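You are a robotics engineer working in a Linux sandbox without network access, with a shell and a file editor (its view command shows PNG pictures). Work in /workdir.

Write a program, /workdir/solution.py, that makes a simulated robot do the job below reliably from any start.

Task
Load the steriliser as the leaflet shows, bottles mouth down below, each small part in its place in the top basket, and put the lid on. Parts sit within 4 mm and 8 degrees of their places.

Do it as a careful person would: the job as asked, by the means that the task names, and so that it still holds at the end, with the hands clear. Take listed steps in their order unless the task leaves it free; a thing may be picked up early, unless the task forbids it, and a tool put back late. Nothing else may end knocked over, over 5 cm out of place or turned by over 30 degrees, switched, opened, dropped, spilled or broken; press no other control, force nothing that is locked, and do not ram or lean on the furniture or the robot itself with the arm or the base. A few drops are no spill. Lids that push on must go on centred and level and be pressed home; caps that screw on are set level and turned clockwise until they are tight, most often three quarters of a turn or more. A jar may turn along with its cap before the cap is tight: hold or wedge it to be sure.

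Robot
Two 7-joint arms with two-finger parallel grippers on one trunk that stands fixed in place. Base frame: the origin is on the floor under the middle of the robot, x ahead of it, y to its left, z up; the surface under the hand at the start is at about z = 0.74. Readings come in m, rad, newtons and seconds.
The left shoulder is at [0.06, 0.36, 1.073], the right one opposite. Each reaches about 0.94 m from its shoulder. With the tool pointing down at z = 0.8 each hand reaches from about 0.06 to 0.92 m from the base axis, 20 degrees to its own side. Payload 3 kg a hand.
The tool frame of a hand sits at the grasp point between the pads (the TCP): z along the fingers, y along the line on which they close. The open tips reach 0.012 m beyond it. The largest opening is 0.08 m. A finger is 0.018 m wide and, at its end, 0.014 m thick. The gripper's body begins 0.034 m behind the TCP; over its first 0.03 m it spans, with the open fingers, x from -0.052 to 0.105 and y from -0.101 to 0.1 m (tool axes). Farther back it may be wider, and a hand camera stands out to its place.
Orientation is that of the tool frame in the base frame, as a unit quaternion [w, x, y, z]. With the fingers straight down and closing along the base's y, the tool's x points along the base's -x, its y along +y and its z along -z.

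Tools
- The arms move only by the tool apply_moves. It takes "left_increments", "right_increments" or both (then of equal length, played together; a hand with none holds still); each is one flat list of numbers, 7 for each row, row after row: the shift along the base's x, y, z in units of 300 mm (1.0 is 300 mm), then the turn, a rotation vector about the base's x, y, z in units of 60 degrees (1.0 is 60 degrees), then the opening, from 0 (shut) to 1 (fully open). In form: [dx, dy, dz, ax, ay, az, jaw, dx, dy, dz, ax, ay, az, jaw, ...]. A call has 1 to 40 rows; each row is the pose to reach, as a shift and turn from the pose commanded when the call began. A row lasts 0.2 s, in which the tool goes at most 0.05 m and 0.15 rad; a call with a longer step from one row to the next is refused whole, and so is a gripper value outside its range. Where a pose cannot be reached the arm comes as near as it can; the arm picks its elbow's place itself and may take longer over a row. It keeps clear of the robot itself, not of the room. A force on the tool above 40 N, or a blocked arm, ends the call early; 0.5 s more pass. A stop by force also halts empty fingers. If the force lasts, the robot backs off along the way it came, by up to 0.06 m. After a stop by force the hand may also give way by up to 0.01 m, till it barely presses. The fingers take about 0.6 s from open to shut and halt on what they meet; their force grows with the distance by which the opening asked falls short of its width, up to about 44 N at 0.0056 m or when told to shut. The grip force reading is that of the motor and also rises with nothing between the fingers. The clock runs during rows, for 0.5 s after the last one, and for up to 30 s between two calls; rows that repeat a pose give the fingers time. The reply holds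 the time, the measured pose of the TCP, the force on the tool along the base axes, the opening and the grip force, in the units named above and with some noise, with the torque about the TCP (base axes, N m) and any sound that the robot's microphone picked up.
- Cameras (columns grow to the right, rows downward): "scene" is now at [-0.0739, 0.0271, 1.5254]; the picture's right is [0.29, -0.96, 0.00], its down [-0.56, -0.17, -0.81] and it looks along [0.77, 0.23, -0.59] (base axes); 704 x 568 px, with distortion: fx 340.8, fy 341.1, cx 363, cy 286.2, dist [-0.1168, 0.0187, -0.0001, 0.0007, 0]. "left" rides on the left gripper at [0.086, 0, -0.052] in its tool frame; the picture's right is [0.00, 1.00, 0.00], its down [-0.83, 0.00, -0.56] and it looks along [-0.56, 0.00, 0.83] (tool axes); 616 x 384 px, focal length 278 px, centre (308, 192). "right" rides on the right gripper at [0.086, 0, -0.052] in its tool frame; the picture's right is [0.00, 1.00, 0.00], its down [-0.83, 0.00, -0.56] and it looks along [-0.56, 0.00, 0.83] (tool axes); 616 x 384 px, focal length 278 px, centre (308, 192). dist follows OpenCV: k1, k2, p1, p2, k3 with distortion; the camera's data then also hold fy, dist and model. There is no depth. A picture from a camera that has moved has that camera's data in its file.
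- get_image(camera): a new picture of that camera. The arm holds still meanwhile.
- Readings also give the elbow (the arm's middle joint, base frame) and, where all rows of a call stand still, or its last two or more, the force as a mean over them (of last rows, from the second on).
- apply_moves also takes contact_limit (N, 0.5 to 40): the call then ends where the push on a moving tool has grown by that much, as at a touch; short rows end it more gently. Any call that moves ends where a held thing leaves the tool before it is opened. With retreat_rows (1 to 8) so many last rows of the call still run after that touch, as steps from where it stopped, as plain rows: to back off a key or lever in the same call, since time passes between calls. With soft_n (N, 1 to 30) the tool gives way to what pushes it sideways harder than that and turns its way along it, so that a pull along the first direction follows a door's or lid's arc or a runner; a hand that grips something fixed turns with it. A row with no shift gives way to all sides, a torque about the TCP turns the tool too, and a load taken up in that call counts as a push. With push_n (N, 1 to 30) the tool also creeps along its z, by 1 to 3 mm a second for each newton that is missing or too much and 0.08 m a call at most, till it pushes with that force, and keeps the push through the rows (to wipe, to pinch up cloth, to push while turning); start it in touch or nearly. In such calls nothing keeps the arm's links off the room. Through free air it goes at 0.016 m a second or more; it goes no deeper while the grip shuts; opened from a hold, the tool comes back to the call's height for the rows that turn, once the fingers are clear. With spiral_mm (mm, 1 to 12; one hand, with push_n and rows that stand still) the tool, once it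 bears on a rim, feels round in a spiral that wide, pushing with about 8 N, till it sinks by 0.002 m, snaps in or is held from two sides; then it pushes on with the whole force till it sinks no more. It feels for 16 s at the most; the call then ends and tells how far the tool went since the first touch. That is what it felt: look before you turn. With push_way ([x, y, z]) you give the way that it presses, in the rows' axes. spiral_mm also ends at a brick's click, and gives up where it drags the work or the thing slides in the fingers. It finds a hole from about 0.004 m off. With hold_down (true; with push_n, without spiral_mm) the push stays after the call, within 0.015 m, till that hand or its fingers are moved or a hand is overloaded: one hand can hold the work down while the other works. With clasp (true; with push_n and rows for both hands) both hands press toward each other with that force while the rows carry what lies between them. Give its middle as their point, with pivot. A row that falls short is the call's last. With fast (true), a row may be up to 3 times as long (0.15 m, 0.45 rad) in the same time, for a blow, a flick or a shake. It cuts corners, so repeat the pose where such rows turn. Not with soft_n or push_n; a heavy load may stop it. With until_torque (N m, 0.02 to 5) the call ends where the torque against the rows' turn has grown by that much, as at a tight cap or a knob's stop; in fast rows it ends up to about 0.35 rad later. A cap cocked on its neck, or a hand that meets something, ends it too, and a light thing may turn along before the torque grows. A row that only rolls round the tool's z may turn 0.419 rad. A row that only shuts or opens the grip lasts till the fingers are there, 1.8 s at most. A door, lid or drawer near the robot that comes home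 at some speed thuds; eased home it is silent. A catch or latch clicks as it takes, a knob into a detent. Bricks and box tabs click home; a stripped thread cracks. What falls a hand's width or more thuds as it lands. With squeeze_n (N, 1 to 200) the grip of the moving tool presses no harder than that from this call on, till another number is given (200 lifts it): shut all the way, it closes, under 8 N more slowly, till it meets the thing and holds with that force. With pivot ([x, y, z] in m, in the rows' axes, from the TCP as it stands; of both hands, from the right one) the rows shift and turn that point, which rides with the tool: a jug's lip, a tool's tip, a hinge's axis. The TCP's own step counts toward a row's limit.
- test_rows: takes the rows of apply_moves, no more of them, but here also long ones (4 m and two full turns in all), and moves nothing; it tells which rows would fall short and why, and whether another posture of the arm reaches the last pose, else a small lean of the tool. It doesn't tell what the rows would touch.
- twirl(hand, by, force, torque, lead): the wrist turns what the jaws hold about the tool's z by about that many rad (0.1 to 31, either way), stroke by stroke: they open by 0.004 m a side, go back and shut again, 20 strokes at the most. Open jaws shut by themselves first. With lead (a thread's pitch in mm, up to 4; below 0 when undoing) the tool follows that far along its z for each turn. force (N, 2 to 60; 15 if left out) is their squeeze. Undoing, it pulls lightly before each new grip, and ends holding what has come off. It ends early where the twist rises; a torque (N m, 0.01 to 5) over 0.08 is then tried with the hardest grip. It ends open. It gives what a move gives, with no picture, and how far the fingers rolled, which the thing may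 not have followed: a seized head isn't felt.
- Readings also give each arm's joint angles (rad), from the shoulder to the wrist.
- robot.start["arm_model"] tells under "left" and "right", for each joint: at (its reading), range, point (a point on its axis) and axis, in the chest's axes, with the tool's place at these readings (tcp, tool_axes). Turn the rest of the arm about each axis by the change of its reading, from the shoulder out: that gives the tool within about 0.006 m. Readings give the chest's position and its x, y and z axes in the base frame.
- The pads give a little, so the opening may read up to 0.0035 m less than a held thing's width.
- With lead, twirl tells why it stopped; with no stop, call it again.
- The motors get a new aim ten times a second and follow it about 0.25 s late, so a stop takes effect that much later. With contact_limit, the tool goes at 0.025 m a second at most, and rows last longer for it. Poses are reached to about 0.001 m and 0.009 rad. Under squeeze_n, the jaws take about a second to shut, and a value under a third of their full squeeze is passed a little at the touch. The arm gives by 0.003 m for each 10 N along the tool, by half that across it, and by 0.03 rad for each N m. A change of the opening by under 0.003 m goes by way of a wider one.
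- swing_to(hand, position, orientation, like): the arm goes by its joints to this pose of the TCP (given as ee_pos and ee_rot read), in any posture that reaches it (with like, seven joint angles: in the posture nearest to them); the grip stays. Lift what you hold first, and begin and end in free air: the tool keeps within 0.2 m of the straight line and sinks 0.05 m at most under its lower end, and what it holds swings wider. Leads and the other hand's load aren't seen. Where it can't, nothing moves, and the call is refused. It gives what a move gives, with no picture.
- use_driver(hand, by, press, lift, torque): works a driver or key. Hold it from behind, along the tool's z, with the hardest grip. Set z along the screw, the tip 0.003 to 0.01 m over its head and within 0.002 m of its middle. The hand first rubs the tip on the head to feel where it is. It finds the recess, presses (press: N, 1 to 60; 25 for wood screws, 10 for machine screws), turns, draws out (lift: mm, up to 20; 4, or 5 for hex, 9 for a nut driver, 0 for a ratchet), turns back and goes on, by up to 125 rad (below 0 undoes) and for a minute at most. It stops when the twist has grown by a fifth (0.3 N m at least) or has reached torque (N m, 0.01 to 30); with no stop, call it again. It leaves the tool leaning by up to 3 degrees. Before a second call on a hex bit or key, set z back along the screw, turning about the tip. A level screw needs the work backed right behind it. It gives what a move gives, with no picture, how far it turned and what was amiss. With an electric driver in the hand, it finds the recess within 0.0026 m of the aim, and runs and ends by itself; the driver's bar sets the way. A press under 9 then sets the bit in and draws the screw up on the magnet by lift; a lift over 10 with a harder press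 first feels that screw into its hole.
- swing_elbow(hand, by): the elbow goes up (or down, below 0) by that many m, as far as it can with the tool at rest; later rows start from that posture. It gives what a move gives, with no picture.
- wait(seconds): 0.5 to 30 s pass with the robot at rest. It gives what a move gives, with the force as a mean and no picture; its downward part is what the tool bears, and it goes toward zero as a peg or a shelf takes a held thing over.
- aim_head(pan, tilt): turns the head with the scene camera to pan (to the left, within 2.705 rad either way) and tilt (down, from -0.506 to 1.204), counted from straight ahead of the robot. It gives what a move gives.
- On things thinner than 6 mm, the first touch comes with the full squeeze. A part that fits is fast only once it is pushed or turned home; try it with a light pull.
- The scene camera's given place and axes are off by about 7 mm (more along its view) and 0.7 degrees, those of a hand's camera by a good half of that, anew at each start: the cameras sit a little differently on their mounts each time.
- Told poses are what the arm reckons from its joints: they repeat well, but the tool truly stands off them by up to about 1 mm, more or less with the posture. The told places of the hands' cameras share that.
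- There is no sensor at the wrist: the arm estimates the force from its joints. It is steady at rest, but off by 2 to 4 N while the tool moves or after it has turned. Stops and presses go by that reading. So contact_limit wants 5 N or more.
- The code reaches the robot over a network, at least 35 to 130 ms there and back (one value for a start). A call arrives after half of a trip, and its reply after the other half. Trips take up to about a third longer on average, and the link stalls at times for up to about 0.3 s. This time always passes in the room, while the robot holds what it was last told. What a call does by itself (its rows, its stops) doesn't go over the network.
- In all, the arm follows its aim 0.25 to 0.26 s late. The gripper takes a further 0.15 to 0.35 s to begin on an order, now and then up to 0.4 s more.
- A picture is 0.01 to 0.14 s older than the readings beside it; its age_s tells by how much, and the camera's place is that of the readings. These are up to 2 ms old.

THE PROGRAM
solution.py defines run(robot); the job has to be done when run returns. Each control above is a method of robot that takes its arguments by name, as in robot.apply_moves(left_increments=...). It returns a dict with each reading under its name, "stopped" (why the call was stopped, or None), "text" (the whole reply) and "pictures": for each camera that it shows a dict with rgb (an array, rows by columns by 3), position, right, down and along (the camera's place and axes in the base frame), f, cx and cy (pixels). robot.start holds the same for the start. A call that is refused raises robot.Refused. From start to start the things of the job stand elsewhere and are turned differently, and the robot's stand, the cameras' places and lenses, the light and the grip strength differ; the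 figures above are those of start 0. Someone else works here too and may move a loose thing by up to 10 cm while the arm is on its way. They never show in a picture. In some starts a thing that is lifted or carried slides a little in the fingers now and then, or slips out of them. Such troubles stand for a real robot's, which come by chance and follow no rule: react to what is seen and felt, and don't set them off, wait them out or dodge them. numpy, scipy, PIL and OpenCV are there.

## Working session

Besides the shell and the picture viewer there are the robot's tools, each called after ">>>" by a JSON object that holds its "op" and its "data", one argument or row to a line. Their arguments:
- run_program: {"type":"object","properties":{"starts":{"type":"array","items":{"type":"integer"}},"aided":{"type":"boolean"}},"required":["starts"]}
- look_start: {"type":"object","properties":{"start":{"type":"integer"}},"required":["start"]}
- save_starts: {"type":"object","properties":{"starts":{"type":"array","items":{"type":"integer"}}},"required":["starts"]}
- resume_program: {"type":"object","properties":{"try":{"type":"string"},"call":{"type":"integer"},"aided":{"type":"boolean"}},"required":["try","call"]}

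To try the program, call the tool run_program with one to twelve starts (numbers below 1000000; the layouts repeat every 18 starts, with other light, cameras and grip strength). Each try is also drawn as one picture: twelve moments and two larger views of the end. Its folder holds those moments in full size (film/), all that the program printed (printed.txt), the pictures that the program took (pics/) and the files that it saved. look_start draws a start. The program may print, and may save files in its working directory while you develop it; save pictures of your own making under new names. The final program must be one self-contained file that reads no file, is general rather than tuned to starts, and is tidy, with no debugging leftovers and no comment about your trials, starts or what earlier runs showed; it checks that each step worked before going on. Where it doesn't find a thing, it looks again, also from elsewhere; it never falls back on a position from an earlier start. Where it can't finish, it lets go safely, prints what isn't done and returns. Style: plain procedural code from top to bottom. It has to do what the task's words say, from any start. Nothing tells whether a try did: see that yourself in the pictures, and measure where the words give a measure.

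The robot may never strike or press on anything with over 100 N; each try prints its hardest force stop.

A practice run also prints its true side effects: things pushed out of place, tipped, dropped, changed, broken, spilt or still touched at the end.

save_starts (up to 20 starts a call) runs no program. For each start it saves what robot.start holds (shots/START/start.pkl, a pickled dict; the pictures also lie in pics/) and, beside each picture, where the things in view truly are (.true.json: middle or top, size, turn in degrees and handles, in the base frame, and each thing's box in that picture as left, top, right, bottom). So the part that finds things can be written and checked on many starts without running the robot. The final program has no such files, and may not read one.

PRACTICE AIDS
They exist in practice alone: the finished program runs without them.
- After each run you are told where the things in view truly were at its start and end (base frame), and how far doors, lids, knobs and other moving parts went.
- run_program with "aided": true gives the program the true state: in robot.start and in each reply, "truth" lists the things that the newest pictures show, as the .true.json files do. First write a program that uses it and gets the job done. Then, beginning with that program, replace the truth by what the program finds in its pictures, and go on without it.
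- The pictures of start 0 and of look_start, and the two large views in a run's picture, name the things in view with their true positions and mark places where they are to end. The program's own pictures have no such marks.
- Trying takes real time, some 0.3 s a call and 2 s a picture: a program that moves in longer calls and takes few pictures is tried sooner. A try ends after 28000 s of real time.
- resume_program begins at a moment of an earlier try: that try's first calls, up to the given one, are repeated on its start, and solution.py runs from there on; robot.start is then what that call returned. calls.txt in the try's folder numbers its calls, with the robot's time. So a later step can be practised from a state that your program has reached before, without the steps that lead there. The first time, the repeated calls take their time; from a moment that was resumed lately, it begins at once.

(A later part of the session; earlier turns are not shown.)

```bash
    return skin(seat[0])[:, 2].max() + 12 - seat_pos(seat)[2]


def breadth(kind, tip):
    """The width of an upright thing between pads that come down to this height on it."""
    points = SKINS[kind]
    return 2 * np.linalg.norm(points[points[:, 2] > tip, :2], axis=1).max()


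def seating_costs(job, hand, thing, tip, seat):
    """For each lift, tilt and yaw of a grasp on the upright thing: the cost of the best way to seat it from there."""
    grip, offset = GRIPS[thing.kind], wrap(heading(seat[0]) - heading(thing), 10)
    poses = grasp_poses(seat_pos(seat), UP, tip, YAWS + offset, TILTS[:, None])
    costs = pose_costs(job, hand, poses, rise_at(seat) + grip.spare + 6, breadth(thing.kind, tip) + 2 * grip.play,
                       clearance_maps(job), np.arange(grip.spare + grip.drop + 1) - 0.3)
    costs = np.min([costs[drop:drop + grip.spare + 1] + 2 * drop for drop in range(grip.drop + 1)], axis=0)
    change = YAWS + offset - YAWS[:, None]
    turning = 0.1 * abs(change) + misfit_cost(thing.kind, heading(thing) + change - heading(seat[0]))
    return (costs.reshape(-1, len(TILTS), 1, len(YAWS)) + turning).min(-1)


def cheapest_grasp(job, hand, thing, tip, costs, lifts, widths):
    """The plan with the least of these costs, which run over lifts, tilts and yaws."""
    costs = costs + 3 * lifts[:, None, None] + 0.05 * abs(YAWS - job.pose[hand][3])
    lift, tilt, yaw = np.unravel_index(costs.argmin(), costs.shape)
    return SimpleNamespace(cost=costs.min(), hand=hand, thing=thing, tip=tip, lift=lifts[lift], tilt=TILTS[tilt],
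                           yaw=YAWS[yaw], width=np.broadcast_to(widths, len(YAWS))[yaw])


def plan_upright(job, hand, things, tip, seat):
    """Plans for grasping each of these upright things: so as to reach the seat, or without one just to move it."""
    grip, width = GRIPS[things[0].kind], breadth(things[0].kind, tip)
    lifts, plans, seating = np.arange(grip.spare + 1), [], {}
    for thing in things:
        facing = round(heading(thing)) if misfit_cost(thing.kind, 90) else 0
        if facing not in seating:
            seating[facing] = seating_costs(job, hand, thing, tip, seat) if seat else 0
        poses = grasp_poses(thing.pos, thing.rot[:, 2], tip, YAWS, TILTS[:, None])
        costs = pose_costs(job, hand, poses, rise_over(thing, poses[0]), width + 2 * grip.play,
                           clearance_maps(job, thing), lifts).reshape(-1, len(TILTS), len(YAWS))
        costs += seating[facing] + 40 * grip.tips.index(tip)
        plans.append(cheapest_grasp(job, hand, thing, tip, costs, lifts, width))
    return plans


def plan_fallen(job, hand, thing):
    """The plan for grasping a fallen thing: across its axis if there is room, and so that the hand can right it."""
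    grip, axis, maps = GRIPS[thing.kind], thing.rot[:, 2], clearance_maps(job, thing)
    lifts, costs, widths = np.arange(-4, 5), [], []
    for yaw in YAWS:
        poses = grasp_poses(thing.pos, axis, grip.fallen, yaw, TILTS)
        seen = axis @ tool_axes(poses)
        widths.append(2 * abs((skin(thing) - poses[0, :3]) @ tool_axes(poses[0])[:, 1]).max())
        opening = widths[-1] + 2 * grip.play
        cost = pose_costs(job, hand, poses, rise_over(thing, poses[0]), min(opening, WIDEST), maps, lifts)
        upright_at = np.degrees(np.arctan2(seen[:, 0], -seen[:, 2]))
        left_over = abs(upright_at - np.clip(upright_at, *TABLE_TILTS)) + 0.2 * abs(upright_at)
        askew = np.arcsin(abs(seen[:, 1]))
        costs.append(cost + left_over + 90 * np.sin(2 * askew) + 60 * askew + (np.inf if opening > WIDEST else 0))
    return cheapest_grasp(job, hand, thing, grip.fallen, np.stack(costs, axis=-1), lifts, widths)


def upright(thing):
    return lean(thing) < (15 if thing.kind in PARTS else 30)


def plan_pick(job, kind, seat):
    """Which thing to take next, with which hand and how. Strays go first, as they may lie in the way of the others."""
    waiting = [thing for thing in known(job, kind) if not any(seated(thing, place) for place in seats(job, kind))]
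    strays = [thing for thing in waiting if not upright(thing) or thing.pos[2] > TABLE + 30]
    hands = ('right', 'left') if kind in PARTS else ('left', 'right')
    for things, goal, hand in product((strays, waiting), (seat, None), hands):
        standing = [thing for thing in things if upright(thing)]
        plans = [plan for tip in GRIPS[kind].tips if standing for plan in plan_upright(job, hand, standing, tip, goal)]
        plans += [plan_fallen(job, hand, thing) for thing in things if goal is None and not upright(thing)]
        plans = [plan for plan in plans if np.isfinite(plan.cost)]
        if plans:
            return min(plans, key=lambda plan: plan.cost)
    raise GiveUp(f'no hand can get hold of a {kind}')


def put_poses(job, hand, place, yaws, tilts):
    """Poses in which the thing in this hand has its foot over the place and its lowest point level with it."""
    thing, offset, rot = job.held[hand]
    poses = np.stack(np.broadcast_arrays(0.0, 0.0, 0.0, yaws, tilts), axis=-1).reshape(-1, 5)
    axes, points = tool_axes(poses), SKINS[thing.kind][::7]
    poses[:, :3] = place - axes @ offset
    poses[:, 2] += points[:, 2].min() - (axes[:, 2] @ rot @ points.T).min(1)
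    return poses


def upright_tilt(job, hand):
    """The tilt at which the thing in this hand is upright."""
    axis = job.held[hand][2][:, 2]
    return np.degrees(np.arctan2(axis[0], -axis[2]))


def release_opening(job, hand):
    return min(job.width[hand] + 1 + 2 * GRIPS[job.held[hand][0].kind].play, WIDEST)


def plan_seating(job, hand, seat):
    """The pose in which the held thing is on its seat, and how far above that it has to be let go; or None."""
    thing, _, rot = job.held[hand]
    tilt = upright_tilt(job, hand)
    long_side = tool_axes((0, 0, 0, 0, tilt)) @ rot[:, 0]
    square = heading(seat[0]) - np.degrees(np.arctan2(long_side[1], long_side[0]))
    poses = put_poses(job, hand, seat_pos(seat), YAWS + wrap(square, 10), tilt)
    drops = np.arange(GRIPS[thing.kind].drop + 3 * (thing.kind in PARTS) + 1)
    costs = pose_costs(job, hand, poses, rise_at(seat), release_opening(job, hand), clearance_maps(job), drops)
    costs += 2 * drops[:, None] + 0.1 * abs(poses[:, 3] - job.pose[hand][3]) + misfit_cost(thing.kind, poses[:, 3] - square)
    drop, best = np.unravel_index(costs.argmin(), costs.shape)
    return (poses[best], drops[drop]) if np.isfinite(costs.min()) and abs(rot[1, 2]) < 0.15 else None


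def plan_setting_down(job, hand):
    """Poses, the best first, in which the held thing rests on the bare table in front, as nearly upright as may be."""
    thing, _, rot = job.held[hand]
    mat, maps, surroundings = known(job, 'mat')[0], clearance_maps(job), height_map(job, 40)
    options = []
    for along in (0, 120, 240, 360, 600):
        place = np.array([mat.pos[0] - 290, mat.pos[1] + along, TABLE])
        poses = put_poses(job, hand, place, YAWS[::3], TILTS[:, None])
        costs = pose_costs(job, hand, poses, 50, WIDEST, maps, np.array([3]))[0]
        costs += 2 * np.degrees(np.arccos(np.clip(tool_axes(poses)[:, 2] @ rot[:, 2], -1, 1)))
        costs += 0.1 * abs(poses[:, 3] - job.pose[hand][3]) + 0.2 * abs(place[1] + 120)
        costs[gaps(hand, poses, load_points(job, hand), surroundings) < -4] = np.inf
        options += [(costs.min(), poses[costs.argmin()])] if np.isfinite(costs.min()) else []
    return [pose for _, pose in sorted(options, key=lambda option: option[0])]
E
cat > src/g_job.py <<'E'


# ------------------------------------------------------------------------------------------------------ the job

# Where else to try, along and across the steriliser, when a thing comes to rest too high on its seat.
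NUDGES = np.array([(0, 0, 0), (0, 0, 0), (0, 2, 0), (0, -2, 0), (2, 0, 0), (-2, 0, 0)], float)


def take_hold(job, hand, thing):
    pos, axes = job.tool[hand]
    job.held[hand], thing.hand, thing.on = (thing, (thing.pos - pos) @ axes, axes.T @ thing.rot), hand, None


def let_go(job, hand, opening):
    """Opens the hand. Its thing counts as lost until it has been seen again."""
    thing = job.held[hand][0]
    job.held[hand], thing.hand, thing.lost = None, None, True
    set_jaws(job, hand, opening)


def still_held(job, hand):
    """After a stop: whether the fingers still meet something when they shut."""
    set_jaws(job, hand, 0)
    return job.width[hand] > 6


def carry(job, hand, goal):
    """Takes the held thing to the goal, and tells whether it got there. A slip on the way is an upset."""
    for _ in range(3):
        path = route(job, hand, goal, job.width[hand])
        if path is None:
            break
        if move(job, hand, path) and job.width[hand] > 6:
            return True
        if not still_held(job, hand):
            kind = job.held[hand][0].kind
            let_go(job, hand, WIDEST)
            raise Upset(f'a {kind} slipped out of the fingers')
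    job.failed[hand].append(goal)
    return False


def pick(job, plan):
    hand, thing, grip = plan.hand, plan.thing, GRIPS[plan.thing.kind]
    opening = plan.width + 2 * grip.play

    def grasp():
        return raised(grasp_poses(thing.pos, thing.rot[:, 2], plan.tip, plan.yaw, plan.tilt)[0], plan.lift)

    def fail(reason):
        job.failed[hand].append(grasp())
        thing.lost = True
        raise Upset(reason)

    make_room(job, hand)
    rise = rise_over(thing, grasp())
    if not travel(job, hand, raised(grasp(), rise), opening):
        fail(f'the hand did not get to a {thing.kind}')
    if not track(job, thing, [photograph(job, hand)], STANDING):
        thing.lost = True
        raise Upset(f'a {thing.kind} is no longer where it was')
    move(job, hand, [raised(grasp(), rise), grasp()], contact_limit=8)
    if job.tool[hand][0][2] < grasp()[2] + 3:
        set_jaws(job, hand, 0, squeeze_n=grip.squeeze)
    narrowest = plan.width - 7 if upright(thing) else 6
    if not narrowest < job.width[hand] < opening - 3:
        set_jaws(job, hand, opening)
        move(job, hand, [raised(grasp(), rise)])
        fail(f'the fingers missed a {thing.kind}')

    pos, axes = job.tool[hand]
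    across, axis = axes[:, 1], thing.rot[:, 2]
    squared = unit(axis - across * (axis @ across)) if abs(axis @ across) < 0.7 else axis
    spin = Rotation.align_vectors(squared, axis)[0].as_matrix()
    pinch = thing.pos + axis * ((pos - thing.pos) @ axis)
    relocate(job, thing, pinch + across * ((pos - pinch) @ across) + spin @ (thing.pos - pinch), spin @ thing.rot)
    take_hold(job, hand, thing)


def aim_at_seat(job, hand, seat):
    """Brings the held thing over its seat and checks both in a picture. Returns the plan for seating it."""
    thing, owner = job.held[hand][0], seat[0]
    for _ in range(4):
        plan = plan_seating(job, hand, seat)
        if plan is None:
            break
        if not carry(job, hand, raised(plan[0], rise_at(seat))):
            continue
        pictures = [photograph(job, hand)]
        if not track(job, thing, pictures, IN_FINGERS):
            break
        take_hold(job, hand, thing)
        if in_view(job, owner, pictures) and not track(job, owner, pictures, STANDING if owner.on else ON_TABLE):
            owner.lost = True
            raise Upset(f'the {owner.kind} is no longer where it was')
        plan = plan_seating(job, hand, seat)
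        if plan is not None and np.linalg.norm(plan[0][3:] - job.pose[hand][3:]) < 25:
            return plan
    raise Upset(f'a {thing.kind} cannot be seated as it is held')


def put(job, hand, seat):
    """Lowers the held thing onto its seat, lets go once it is down, and checks that it stays there."""
    thing, grip, rise = job.held[hand][0], GRIPS[job.held[hand][0].kind], rise_at(seat)
    for nudge in NUDGES:
        pose, drop = aim_at_seat(job, hand, seat)
        pose[:3] += seat[0].rot @ nudge
        opening = release_opening(job, hand)
        move(job, hand, [raised(pose, rise), raised(pose, drop or -0.4 * grip.press)], contact_limit=grip.press)
        if job.tool[hand][0][2] - pose[2] < max(drop, grip.drop) + 2.2 or not still_held(job, hand):
            break
        move(job, hand, [raised(pose, rise)])
    else:
        seat[0].lost = True
        raise Upset(f'a {thing.kind} does not go down onto its seat')

    low = job.pose[hand]
    clear = raised(low, rise_over(thing, low))
    let_go(job, hand, opening)
    relocate(job, thing, np.r_[thing.pos[:2], seat_pos(seat)[2]], turn('z', heading(thing)))
    thing.on = seat[0]
    for attempt in range(3):
        if attempt:    # a thing can cling to a pad, and comes off it when it is set down again
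            move(job, hand, [raised(low, -1.5 * attempt)], contact_limit=7)
        move(job, hand, [clear])
        if track(job, thing, [photograph(job, hand)], SETTLED):
            thing.lost = False
            break
    if not seated(thing, seat):
        thing.lost = True
        raise Upset(f'a {thing.kind} does not show on its seat')


def set_down(job, hand, lowest):
    """Lowers the held thing until it touches, lets go and lifts the hand clear."""
    thing = job.held[hand][0]
    move(job, hand, [lowest], contact_limit=7)
    clear = raised(job.pose[hand], rise_over(thing, job.pose[hand]))
    let_go(job, hand, min(job.width[hand] + 24, WIDEST))
    move(job, hand, [raised(job.pose[hand], -1), clear])


def set_aside(job, hand):
    """Stands the held thing on the bare table, from where it can be grasped anew."""
    for pose in plan_setting_down(job, hand):
        if carry(job, hand, raised(pose, 40)):
            thing = job.held[hand][0]
            if track(job, thing, [photograph(job, hand)], IN_FINGERS):
                take_hold(job, hand, thing)
            return set_down(job, hand, raised(job.pose[hand], TABLE - 3 - skin(thing)[:, 2].min()))
    raise GiveUp('there is no room to set a thing down')


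def recover(job):
    """After an upset: frees the hands and finds out where everything is."""
    for hand in SHOULDERS:
        if job.held[hand] is not None:
            try:
                set_aside(job, hand)
            except Upset as upset:
                print('Looking again:', upset)
    take_stock(job)


def load(job, kinds):
    """Fills all seats of these kinds in order, until a look from three sides shows every one of them filled."""
    for _ in range(len(free_seats(job, kinds)) + 16):
        if not free_seats(job, kinds):
            look_over(job, seat_pos((known(job, 'base')[0], 120 * UP)))
            take_stock(job)
            if not free_seats(job, kinds):
                return
        kind, seat = free_seats(job, kinds)[0]
        plan = plan_pick(job, kind, seat)
        try:
            pick(job, plan)
            put(job, plan.hand, seat)
        except Upset as upset:
            print('Looking again:', upset)
            recover(job)
    raise GiveUp('too many steps went wrong')


def begin(robot):
    """All that is known: the things, each hand's measured and commanded pose, what it holds, and its camera."""
    job = SimpleNamespace(robot=robot, things=[], sill_end=-np.inf, tool={}, width={}, commanded={},
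                          held=dict.fromkeys(SHOULDERS), jaw=dict.fromkeys(SHOULDERS, WIDEST),
                          pose={hand: np.zeros(5) for hand in SHOULDERS}, failed={hand: [] for hand in SHOULDERS},
                          mount={hand: np.zeros(6) for hand in SHOULDERS},
                          cast={hand: colour_cast(robot.start['pictures'][hand]['rgb']) for hand in SHOULDERS})
    take_readings(job, robot.start)
    for hand in SHOULDERS:
        adopt_reading(job, hand)
    return job


def run(robot):
    job = begin(robot)
    small_parts = ('ring', 'teat', 'soother', 'hood')
    try:
        survey(job)
        load(job, ('bottle',))
        load(job, ('bottle', 'basket'))
        load(job, small_parts)
        load(job, small_parts + ('lid',))
        print('The steriliser is loaded and its lid is on.')
    except (GiveUp, robot.Refused) as reason:
        missing = [kind for kind, _ in free_seats(job, SEATS)] if job.things else list(SEATS)
        print(f'Stopped, as {reason}. Not in place:', ', '.join(missing))
    for hand in SHOULDERS:
        if job.held[hand] is not None:
            set_down(job, hand, raised(job.pose[hand], TABLE - skin(job.held[hand][0])[:, 2].min()))
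        park(job, hand)
E
cat > src/z_dev.py <<'E'


def _watch():
    import time
    G = globals()
    def wrap_fn(name, after):
        inner = G[name]
        def outer(*a, **k):
            t0 = time.process_time(); pre = [(x.pos, x.rot) for x in a if hasattr(x, 'rot')]
            r = inner(*a, **k)
            after(r, pre, time.process_time() - t0, *a, **k)
            return r
        G[name] = outer
    last = {}
    wrap_fn('fit_best', lambda r, pre, dt, *a, **k: last.update(score=r, tries=last.get('tries', 0) + 1))
    def tr(r, pre, dt, job, t, pictures, freedom):
        d = t.pos - pre[0][0]; s = Rotation.from_matrix(t.rot @ pre[0][1].T).as_rotvec(degrees=True)
        if t.hand: d, s = d @ job.tool[t.hand][1], s @ job.tool[t.hand][1]
        print('   %s %s %.2f%s' % ('in hand' if t.hand else 'track%d' % len(pictures), t.kind, last['score'], '' if r else ' UNSEEN'), d.round(1), s.round(1))
    wrap_fn('track', tr)
    wrap_fn('plan_pick', lambda p, pre, dt, job, kind, seat: print(kind, p.hand, p.thing.pos.round(), 'lean %.0f' % lean(p.thing), seat[1][:2], 'cost %.0f tip %g+%g yaw %g tilt %g w %.0f cpu %.1f' % (p.cost, p.tip, p.lift, p.yaw, p.tilt, p.width, dt)))
    wrap_fn('plan_seating', lambda p, pre, dt, job, hand, seat: last.update(seating=p))
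    def lg(r, pre, dt, job, hand, opening):
        p = last.pop('seating', None)
        if p is not None: print('   let go', (job.tool[hand][0] - p[0][:3]).round(1), 'drop', p[1], 'yaw %.0f tilt %.0f' % tuple(p[0][3:]))
        else: print('   let go at', job.pose[hand].round())
    wrap_fn('let_go', lg)
    for name in ('find_part', 'find_large'):
        wrap_fn(name, lambda r, pre, dt, job, t, *a: print('FIND', t.kind, 'lost' if t.lost else 'found', '%.2f' % last.get('score', 0), t.pos.round(1), 'lean %.0f head %.0f cpu %.0f' % (lean(t), heading(t), dt)))
    def lo(r, pre, dt, job, target):
        out = []
        for t in job.things:
            if t.kind in SEATS and t.on is not None and t.on.kind == SEATS[t.kind][0]:
                s = min(seats(job, t.kind), key=lambda s: np.linalg.norm(seat_pos(s) - t.pos)); o = middle(t) - seat_pos(s) - HEIGHTS[t.kind] / 2 * UP
                out.append('%s %.1f/%.1f/%.1f' % (t.kind[:2], np.linalg.norm(o[:2]), o[2], lean(t)))
        print('LOOK', target.round(), 'cpu %.0f' % dt, ' '.join(out))
    wrap_fn('look_over', lo)
    def sv(r, pre, dt, job):
        print('left', job.mount['left'].round(2)); print(job.mount['right'].round(2)); print('survey cpu %.0f' % dt, [(t.kind, t.pos.round(1).tolist(), round(heading(t))) for t in job.things[:5]])
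    wrap_fn('survey', sv)
_watch()


_run = run
def run(robot):
    import pickle, traceback, time
    log = []
    class Rec:
        start = robot.start
        Refused = robot.Refused
        def __getattr__(self, name):
            def call(**kw):
                r = getattr(robot, name)(**kw)
                slim = dict(r)
                if r.get('pictures'):
                    slim['pictures'] = {c: {**p, 'rgb': cv2.imencode('.png', p['rgb'])[1]} for c, p in r['pictures'].items()}
                log.append((name, kw, slim))
                extra = [l for l in r.get('text', '').split('\n') if not l.startswith(('stops so far', 'left_', 'right_', 'chest', 'head', 'time_s', 'left joints', 'right joints'))] if name == 'apply_moves' else []
                extra = [l for l in extra if l and 'changed by as much as was asked' not in l]
                if extra: print('  #%d' % len(log), r.get('time_s'), ' | '.join(extra)[:260])
                return r
            return call
    try:
        _run(Rec())
    except Exception:
        print(traceback.format_exc()[-1200:])
    pickle.dump((robot.start, log), open('log.pkl', 'wb'))
    print('calls', len(log), 'time', [r['time_s'] for n, k, r in log if 'time_s' in r][-1:], 'cpu %.0f' % time.process_time())
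    print(' ' * 2600)
E
./build.sh
```

```text
1454 ../solution.py
```

```bash
cd /workdir && ls && cat build.sh && wc -l src/*.py && cat src/a_shapes.py src/b_hand.py
```

```text
build.sh
dev
pics
runs
shots
solution.py
src
start0
#!/bin/bash
cd /workdir/src
if [ "$1" = final ]; then cat [a-y]_*.py > ../solution.py; else cat [a-z]_*.py > ../solution.py; fi
python3 -c "import ast;ast.parse(open('/workdir/solution.py').read())" && wc -l ../solution.py
  220 src/a_shapes.py
   64 src/b_hand.py
  276 src/c_vision.py
  210 src/d_motion.py
  175 src/e_find.py
  227 src/f_plan.py
  213 src/g_job.py
   69 src/z_dev.py
 1454 total
"""Loads the steriliser in the leaflet's order: bottles, basket, rings, teats, soothers, hoods, lid.

Lengths are in millimetres and angles in degrees. A hand's pose is (x, y, z, yaw, tilt): its fingers always close
along a level line, and the tilt leans the hand about that line. Things are found by fitting their known shapes
to the pictures of the hand cameras.
"""
from itertools import product
from types import SimpleNamespace

import cv2
import numpy as np
from scipy.spatial.transform import Rotation

TABLE = 740.0
UP = np.array([0.0, 0.0, 1.0])


class Upset(Exception):
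    """A step went wrong, but may work after a new look."""


class GiveUp(Exception):
    """The job cannot be finished; the message says why."""


# ---------------------------------------------------------------------------------------------------- shapes

def turn(axes, angles):
    return Rotation.from_euler(axes, angles, degrees=True).as_matrix()


def unit(vectors):
    return vectors / np.maximum(np.linalg.norm(vectors, axis=-1, keepdims=True), 1e-9)


def wrap(angle, period=360):
    return (angle + period / 2) % period - period / 2


def mirrored(u, v):
    return sorted({(a * u, b * v) for a in (-1, 1) for b in (-1, 1)})


def circuit(core, radius, spacing):
    """Points round the rectangle with half sides `core`, and the outward direction at each."""
    corners = np.array([(1, 1), (-1, 1), (-1, -1), (1, -1)]) * core
    spine, angles = [], []
    for quarter, (a, b) in enumerate(zip(corners, np.roll(corners, -1, 0))):
        arc, side = int(1.6 * radius / spacing) + 3, int(np.linalg.norm(b - a) / spacing)
        spine += [a] * arc + list(np.linspace(a, b, side, endpoint=False))
        angles += list(quarter + np.arange(arc) / arc) + [quarter + 1] * side
    angles = np.array(angles) * np.pi / 2
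    return np.array(spine), np.c_[np.cos(angles), np.sin(angles)]


def solid(colour, profile, at=(0, 0), core=(0, 0), creases=()):
    """A closed profile of (radius, height) corners swept round a point, or round the rectangle `core`.

    `creases` numbers the corners that show as an edge even where both of their sides are in view.
    """
    corners, core = np.array(profile, float), np.array(core, float)
    pieces = [np.linspace(a, b, int(np.linalg.norm(b - a) / 2.5) + 1, endpoint=False)
              for a, b in zip(corners, np.roll(corners, -1, 0))]
    nodes = np.concatenate(pieces)
    step = np.roll(nodes, -1, 0) - nodes
    normal = unit(step[:, ::-1] * (1, -1))
    convex = ((np.roll(normal, 1, 0) * step).sum(1) < -1e-6) & (nodes[:, 0] > 0)
    crease = np.isin(np.arange(len(nodes)), np.cumsum([0] + [len(piece) for piece in pieces])[list(creases)])
    radius = corners[:, 0].max()
    low, high = np.r_[at - core - radius, corners[:, 1].min()], np.r_[at + core + radius, corners[:, 1].max()]

    section = np.zeros((int(4 * (high[2] - low[2])) + 2, int(4 * radius) + 3), np.uint8)
    cv2.fillPoly(section, [np.round(4 * (corners - (0, low[2]))).astype(np.int32)], 1)

    spine, out = circuit(core, radius, 2)
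    hoops = [np.c_[at + spine + r * out, np.full(len(out), z)] for r, z in nodes if r > 0]
    flat = np.mgrid[-core[0]:core[0] + 1:2, -core[1]:core[1] + 1:2].reshape(2, -1).T + at
    faces = [np.c_[flat, np.full(len(flat), z)] for r, z in corners if r == 0]

    spine, out = circuit(core, radius, 3)
    return SimpleNamespace(colour=colour, at=np.array(at), core=core, nodes=nodes, step=step, normal=normal,
                           convex=convex, crease=crease, spine=spine + at, out=out, low=low, high=high,
                           section=section > 0, skin=np.concatenate(hoops + faces))


def pegs(colour, profile, places, creases=()):
    return [solid(colour, profile, at, creases=creases) for at in places]


TRAY = (118, 73)
SHAPES = {
    'mat': [solid('blue', [(0, 0), (12, 0), (14, 3), (13.5, 9.5), (11, 9.5), (10, 4), (0, 4)], core=(135.5, 150)),
            *pegs(None, [(0, 4), (10.6, 4), (10.6, 26), (5, 46), (0, 46)], [(u, 128) for u in (-108, -36, 36, 108)]),
            *pegs(None, [(8, 4), (10, 4), (10, 31), (8, 31)], [(-108, -128), (-36, -128)])],
    'leaflet': [solid('white', [(0, -3), (1, -3), (1, 0), (0, 0)], at=(0, 148), core=(209, 148))],
    'base': [solid('white', [(0, 0), (20.5, 0), (22, 2), (22, 150.5), (22, 156), (19, 156), (19, 150.5), (19, 45.5),
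                             (0, 45.5)], core=TRAY, creases=[3, 6]),
             *pegs('green', [(0, 45.5), (11.6, 45.5), (11.6, 67), (5.5, 90), (0, 90)], mirrored(72, 40))],
    'basket': [solid('green', [(0, 0), (15, 0), (18, 5.5), (22, 5.5), (22, 30), (19, 30), (19, 7), (15, 3.6),
                               (0, 3.6)], core=TRAY, creases=[4, 5]),
               solid('white', [(0, 3.6), (9, 3.6), (9, 48), (10.65, 48), (10.65, 54), (0, 54)]),
               *pegs('white', [(0, 3.6), (16.3, 3.6), (16.3, 11), (11.5, 17.8), (0, 17.8)], mirrored(104, 56), [3]),
               *pegs('tan', [(0, 3.6), (6.5, 3.6), (6.5, 8.8), (3.9, 13.8), (0, 13.8)], mirrored(52, 56)),
               *pegs('tan', [(0, 3.6), (10.3, 3.6), (10.3, 17.8), (8.4, 29.5), (0, 29.5)],
                     mirrored(52, 0) + mirrored(0, 56), [3]),
               *pegs('pink', [(8.2, 3.6), (9.7, 3.6), (9.7, 31), (8.2, 31)], mirrored(104, 0))],
    'lid': [solid('white', [(19, 5.4), (22, 5.4), (22, 9.5), (19, 9.5)], core=TRAY),
            solid('clear', [(0, 0), (18, 0), (20, 36), (17, 39.5), (0, 39.5)], core=TRAY),
            solid('green', [(0, 39.5), (15.7, 39.5), (15, 48), (15, 56), (17.2, 58.5), (17.2, 62.8), (0, 62.8)])],
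    'bottle': [solid('white', [(0, 0), (16.4, 0), (17, 15), (22.5, 27), (24, 33), (24, 97), (22.8, 99.2), (20.5, 100),
                               (0, 100)], creases=[6]),
               solid('orange', [(0, 34), (24.1, 34), (24.1, 46), (0, 46)], creases=[2])],
    'ring': [solid('orange', [(17, 0), (20.9, 0), (21, 11.2), (18.6, 12), (18.6, 19.2), (17.8, 20.2), (11.6, 20.2),
                              (11.6, 16.5), (17, 16.5)], creases=[6])],
    'teat': [solid('tan', [(0, 0), (14.8, 0), (15.8, 1.2), (15.6, 2.8), (11.6, 2.8), (11.4, 13.7), (8.1, 19), (5.4, 23),
                           (5.1, 28), (5.7, 33), (4.2, 36.8), (0, 38.2)])],
    'soother': [solid('pink', [(0, 26), (17.1, 26), (17.8, 27), (17.8, 29), (17, 30), (8.4, 30), (8.3, 40.4),
                               (6.4, 41.7), (0, 41.8)]),
                solid('tan', [(0, 0.7), (3.6, 2.3), (6, 6), (6.2, 10), (4.5, 16), (4.5, 26), (0, 26)])],
    'hood': [solid('white', [(0, 0), (20.65, 0), (20, 20), (17.7, 32), (15.6, 38), (12.6, 41), (0, 42.5)])],
}
PARTS = {'bottle': 4, 'ring': 4, 'teat': 4, 'soother': 2, 'hood': 4}    # the round things, and how many there are
SKINS = {kind: np.concatenate([s.skin for s in solids]) for kind, solids in SHAPES.items()}
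HEIGHTS = {kind: points[:, 2].max() for kind, points in SKINS.items()}


def new_thing(kind, pos, rot, lost=False):
    """`pos` is its foot, `on` what it was put on, `hand` the hand that holds it; a `lost` thing has to be looked for."""
    return SimpleNamespace(kind=kind, pos=np.array(pos, float), rot=rot, on=None, hand=None, lost=lost)


def heading(thing):
    return np.degrees(np.arctan2(thing.rot[1, 0], thing.rot[0, 0]))


def lean(thing):
    return np.degrees(np.arccos(np.clip(thing.rot[2, 2], -1, 1)))


def middle(thing):
    return thing.pos + HEIGHTS[thing.kind] / 2 * thing.rot[:, 2]


def skin(thing):
    return thing.pos + SKINS[thing.kind] @ thing.rot.T


def pierced(shape, starts, ways, nearest):
    """Which rays, counted from `nearest` along their way, pass through the solid."""
    safe = np.where(abs(ways) < 1e-6, 1e-6, ways)
    a, b = (shape.low - starts) / safe, (shape.high - starts) / safe
    enter, leave = np.maximum(np.minimum(a, b).max(1), nearest), np.maximum(a, b).min(1)
    hit = enter < leave
    if hit.any():
        along = np.linspace(enter[hit], leave[hit], int((leave - enter)[hit].max() / 2) + 3)
        points = starts[hit] + along[..., None] * ways[hit]
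        radius = np.linalg.norm(np.maximum(abs(points[..., :2] - shape.at) - shape.core, 0), axis=-1)
        row = np.clip(4 * (points[..., 2] - shape.low[2]), 0, shape.section.shape[0] - 1).astype(int)
        column = np.minimum(4 * radius, shape.section.shape[1] - 1).astype(int)
        hit[hit] = shape.section[row, column].any(0)
    return hit


def solid_edges(shape, eye):
    """Points of the solid that show as edges from `eye`, their directions, and the surface normals there."""
    nodes, step, normal, spine, out = shape.nodes, shape.step, shape.normal, shape.spine, shape.out

    def swept(planar, outward):
        return np.c_[planar[:, :1] * outward, planar[:, 1]]

    radial = ((eye[:2] - spine) * out).sum(1)
    facing = normal[:, :1] * (radial - nodes[:, :1]) + normal[:, 1:] * (eye[2] - nodes[:, 1:])
    front, front_before = facing > 0, np.roll(facing > 0, 1, 0)

    j, k = np.nonzero((front != front_before) & shape.convex[:, None] | front & front_before & shape.crease[:, None])
    rims = (np.c_[spine[k], np.zeros(len(k))] + swept(nodes[j], out[k]),
            np.c_[-out[k, 1], out[k, 0], np.zeros(len(k))], swept(normal[j] + normal[j - 1], out[k]))

    j, k = np.nonzero((front != np.roll(front, 1, 1)) & (normal[:, :1] > 0.05))
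    share = (facing[j, k] / (facing[j, k] - facing[j, k - 1]))[:, None]
    between = unit(out[k] * (1 - share) + out[k - 1] * share)
    flanks = (np.c_[spine[k], np.zeros(len(k))] + swept(nodes[j] + step[j] / 2, between),
              swept(step[j], between), swept(normal[j], between))
    return [np.concatenate(pair) for pair in zip(rims, flanks)]


def hidden(points, eye, things):
    """Which points lie behind an opaque solid, as seen from `eye`."""
    ways, behind = unit(eye - points), np.zeros(len(points), bool)
    for thing in things:
        starts, local_ways = (points - thing.pos) @ thing.rot, ways @ thing.rot
        for shape in SHAPES[thing.kind]:
            if shape.colour != 'clear':
                behind |= pierced(shape, starts, local_ways, 2.0)
    return behind


def outline(thing, eye, others=()):
    """A table, in the thing's frame, of those of its edge points that can be seen from `eye` past the others.

    `across` is square to the edge and to the line of sight; `border` marks where it leaves the solid's colour.
    """
    local_eye = (eye - thing.pos) @ thing.rot
    tables = []
    for shape in SHAPES[thing.kind]:
        if shape.colour in (None, 'clear'):
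            continue
        points, directions, normals = solid_edges(shape, local_eye)
        sight = unit(local_eye - points)
        across = unit(np.cross(directions, sight))
        across *= np.sign((across * normals).sum(1, keepdims=True))
        table = np.zeros(len(points), [('point', float, 3), ('across', float, 3), ('normal', float, 3),
                                       ('border', bool), ('colour', 'U6')])
        table['point'], table['across'], table['normal'], table['colour'] = points, across, unit(normals), shape.colour
        table['border'] = ~pierced(shape, points + 1.2 * across, sight, -np.inf)
        tables.append(table)
    table = np.concatenate(tables)
    lifted = table['point'] + 0.3 * table['normal'] + 0.6 * table['across']
    return table[~hidden(thing.pos + lifted @ thing.rot.T, eye, [thing, *others])]


# -------------------------------------------------------------------------------------------------- the hands

SHOULDERS = {'left': np.array([60.0, 360, 1073]), 'right': np.array([60.0, -360, 1073])}
YAW_RANGE = {'left': (-195, 100), 'right': (-100, 195)}    # counted from the line between shoulder and hand
ARM_LENGTH = 708.0                                         # from the shoulder to the wrist joint
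WIDEST = 80.0
CAMERA, SIGHT = np.array([86, 0, -52]), np.array([-0.64, 0, 0.77])    # in the tool's frame; a sight past the fingers


def tool_axes(poses):
    poses = np.asarray(poses, float)
    return turn('yz', poses[..., [4, 3]]) * (-1, 1, -1)


def hexahedron(bottom, top):
    """The corners of a block that runs between two (x0, x1, y0, y1, z) rectangles."""
    return np.array([[[(x, y, face[4]) for y in face[2:4]] for x in face[:2]] for face in (bottom, top)], float)


def surface(block, spacing):
    """Points on the faces of a block."""
    for axis in range(3):
        a, b = block.take(0, axis), block.take(1, axis)
        block = np.linspace(a, b, int(np.linalg.norm(b - a, axis=-1).max() / spacing) + 2, axis=axis)
    inner = np.zeros(block.shape[:3], bool)
    inner[1:-1, 1:-1, 1:-1] = True
    return block[~inner]


def fingers(opening):
    tip = hexahedron((-9, 9, 0, 14, 11.5), (-9, 9, 0, 14, -6))
    link = hexahedron((-9, 9, 7, 14, -6), (-10.5, 10.5, 16, 27, -28))
    return [(block + (0, opening / 2, 0)) * (1, side, 1) for block in (tip, link) for side in (-1, 1)]


# Palm, the box behind it, camera, camera arm and wrist, each a few millimetres larger than it is.
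HAND_BODY = np.concatenate([
    surface(hexahedron((-22, 22, -106, 106, -31), (-33, 33, -106, 106, -115)), 7),
    surface(hexahedron((-56, -25, -20, 20, -41), (-56, -25, -20, 20, -85)), 7),
    surface(hexahedron((72, 98, -19, 19, -45), (90, 116, -19, 19, -75)), 7),
    surface(hexahedron((60, 100, -10, 10, -66), (25, 60, -10, 10, -100)), 7),
    [(50 * np.cos(a), 50 * np.sin(a), z) for a in np.arange(20) * np.pi / 10 for z in range(-295, -100, 20)]])


def hand_points(opening):
    return np.concatenate([HAND_BODY] + [surface(block, 5) for block in fingers(opening)])


def wrists(hand, poses):
    """Where the wrist joint is for each pose."""
    along = tool_axes(poses)[..., 2]
    flange = poses[:, :3] - 207 * along
    back = SHOULDERS[hand] - flange
    return flange + 88 * unit(back - along * (back * along).sum(1, keepdims=True))


def strain(hand, poses):
    """How far the wrist is inside the arm's reach; below zero where a pose cannot be taken."""
    arm = wrists(hand, poses) - SHOULDERS[hand]
    yaw = poses[:, 3] - np.degrees(np.arctan2(poses[:, 1] - SHOULDERS[hand][1], poses[:, 0] - SHOULDERS[hand][0]))
    length = np.linalg.norm(arm, axis=1)
    return np.min([ARM_LENGTH - length, length - 280, yaw - YAW_RANGE[hand][0], YAW_RANGE[hand][1] - yaw], axis=0)
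```

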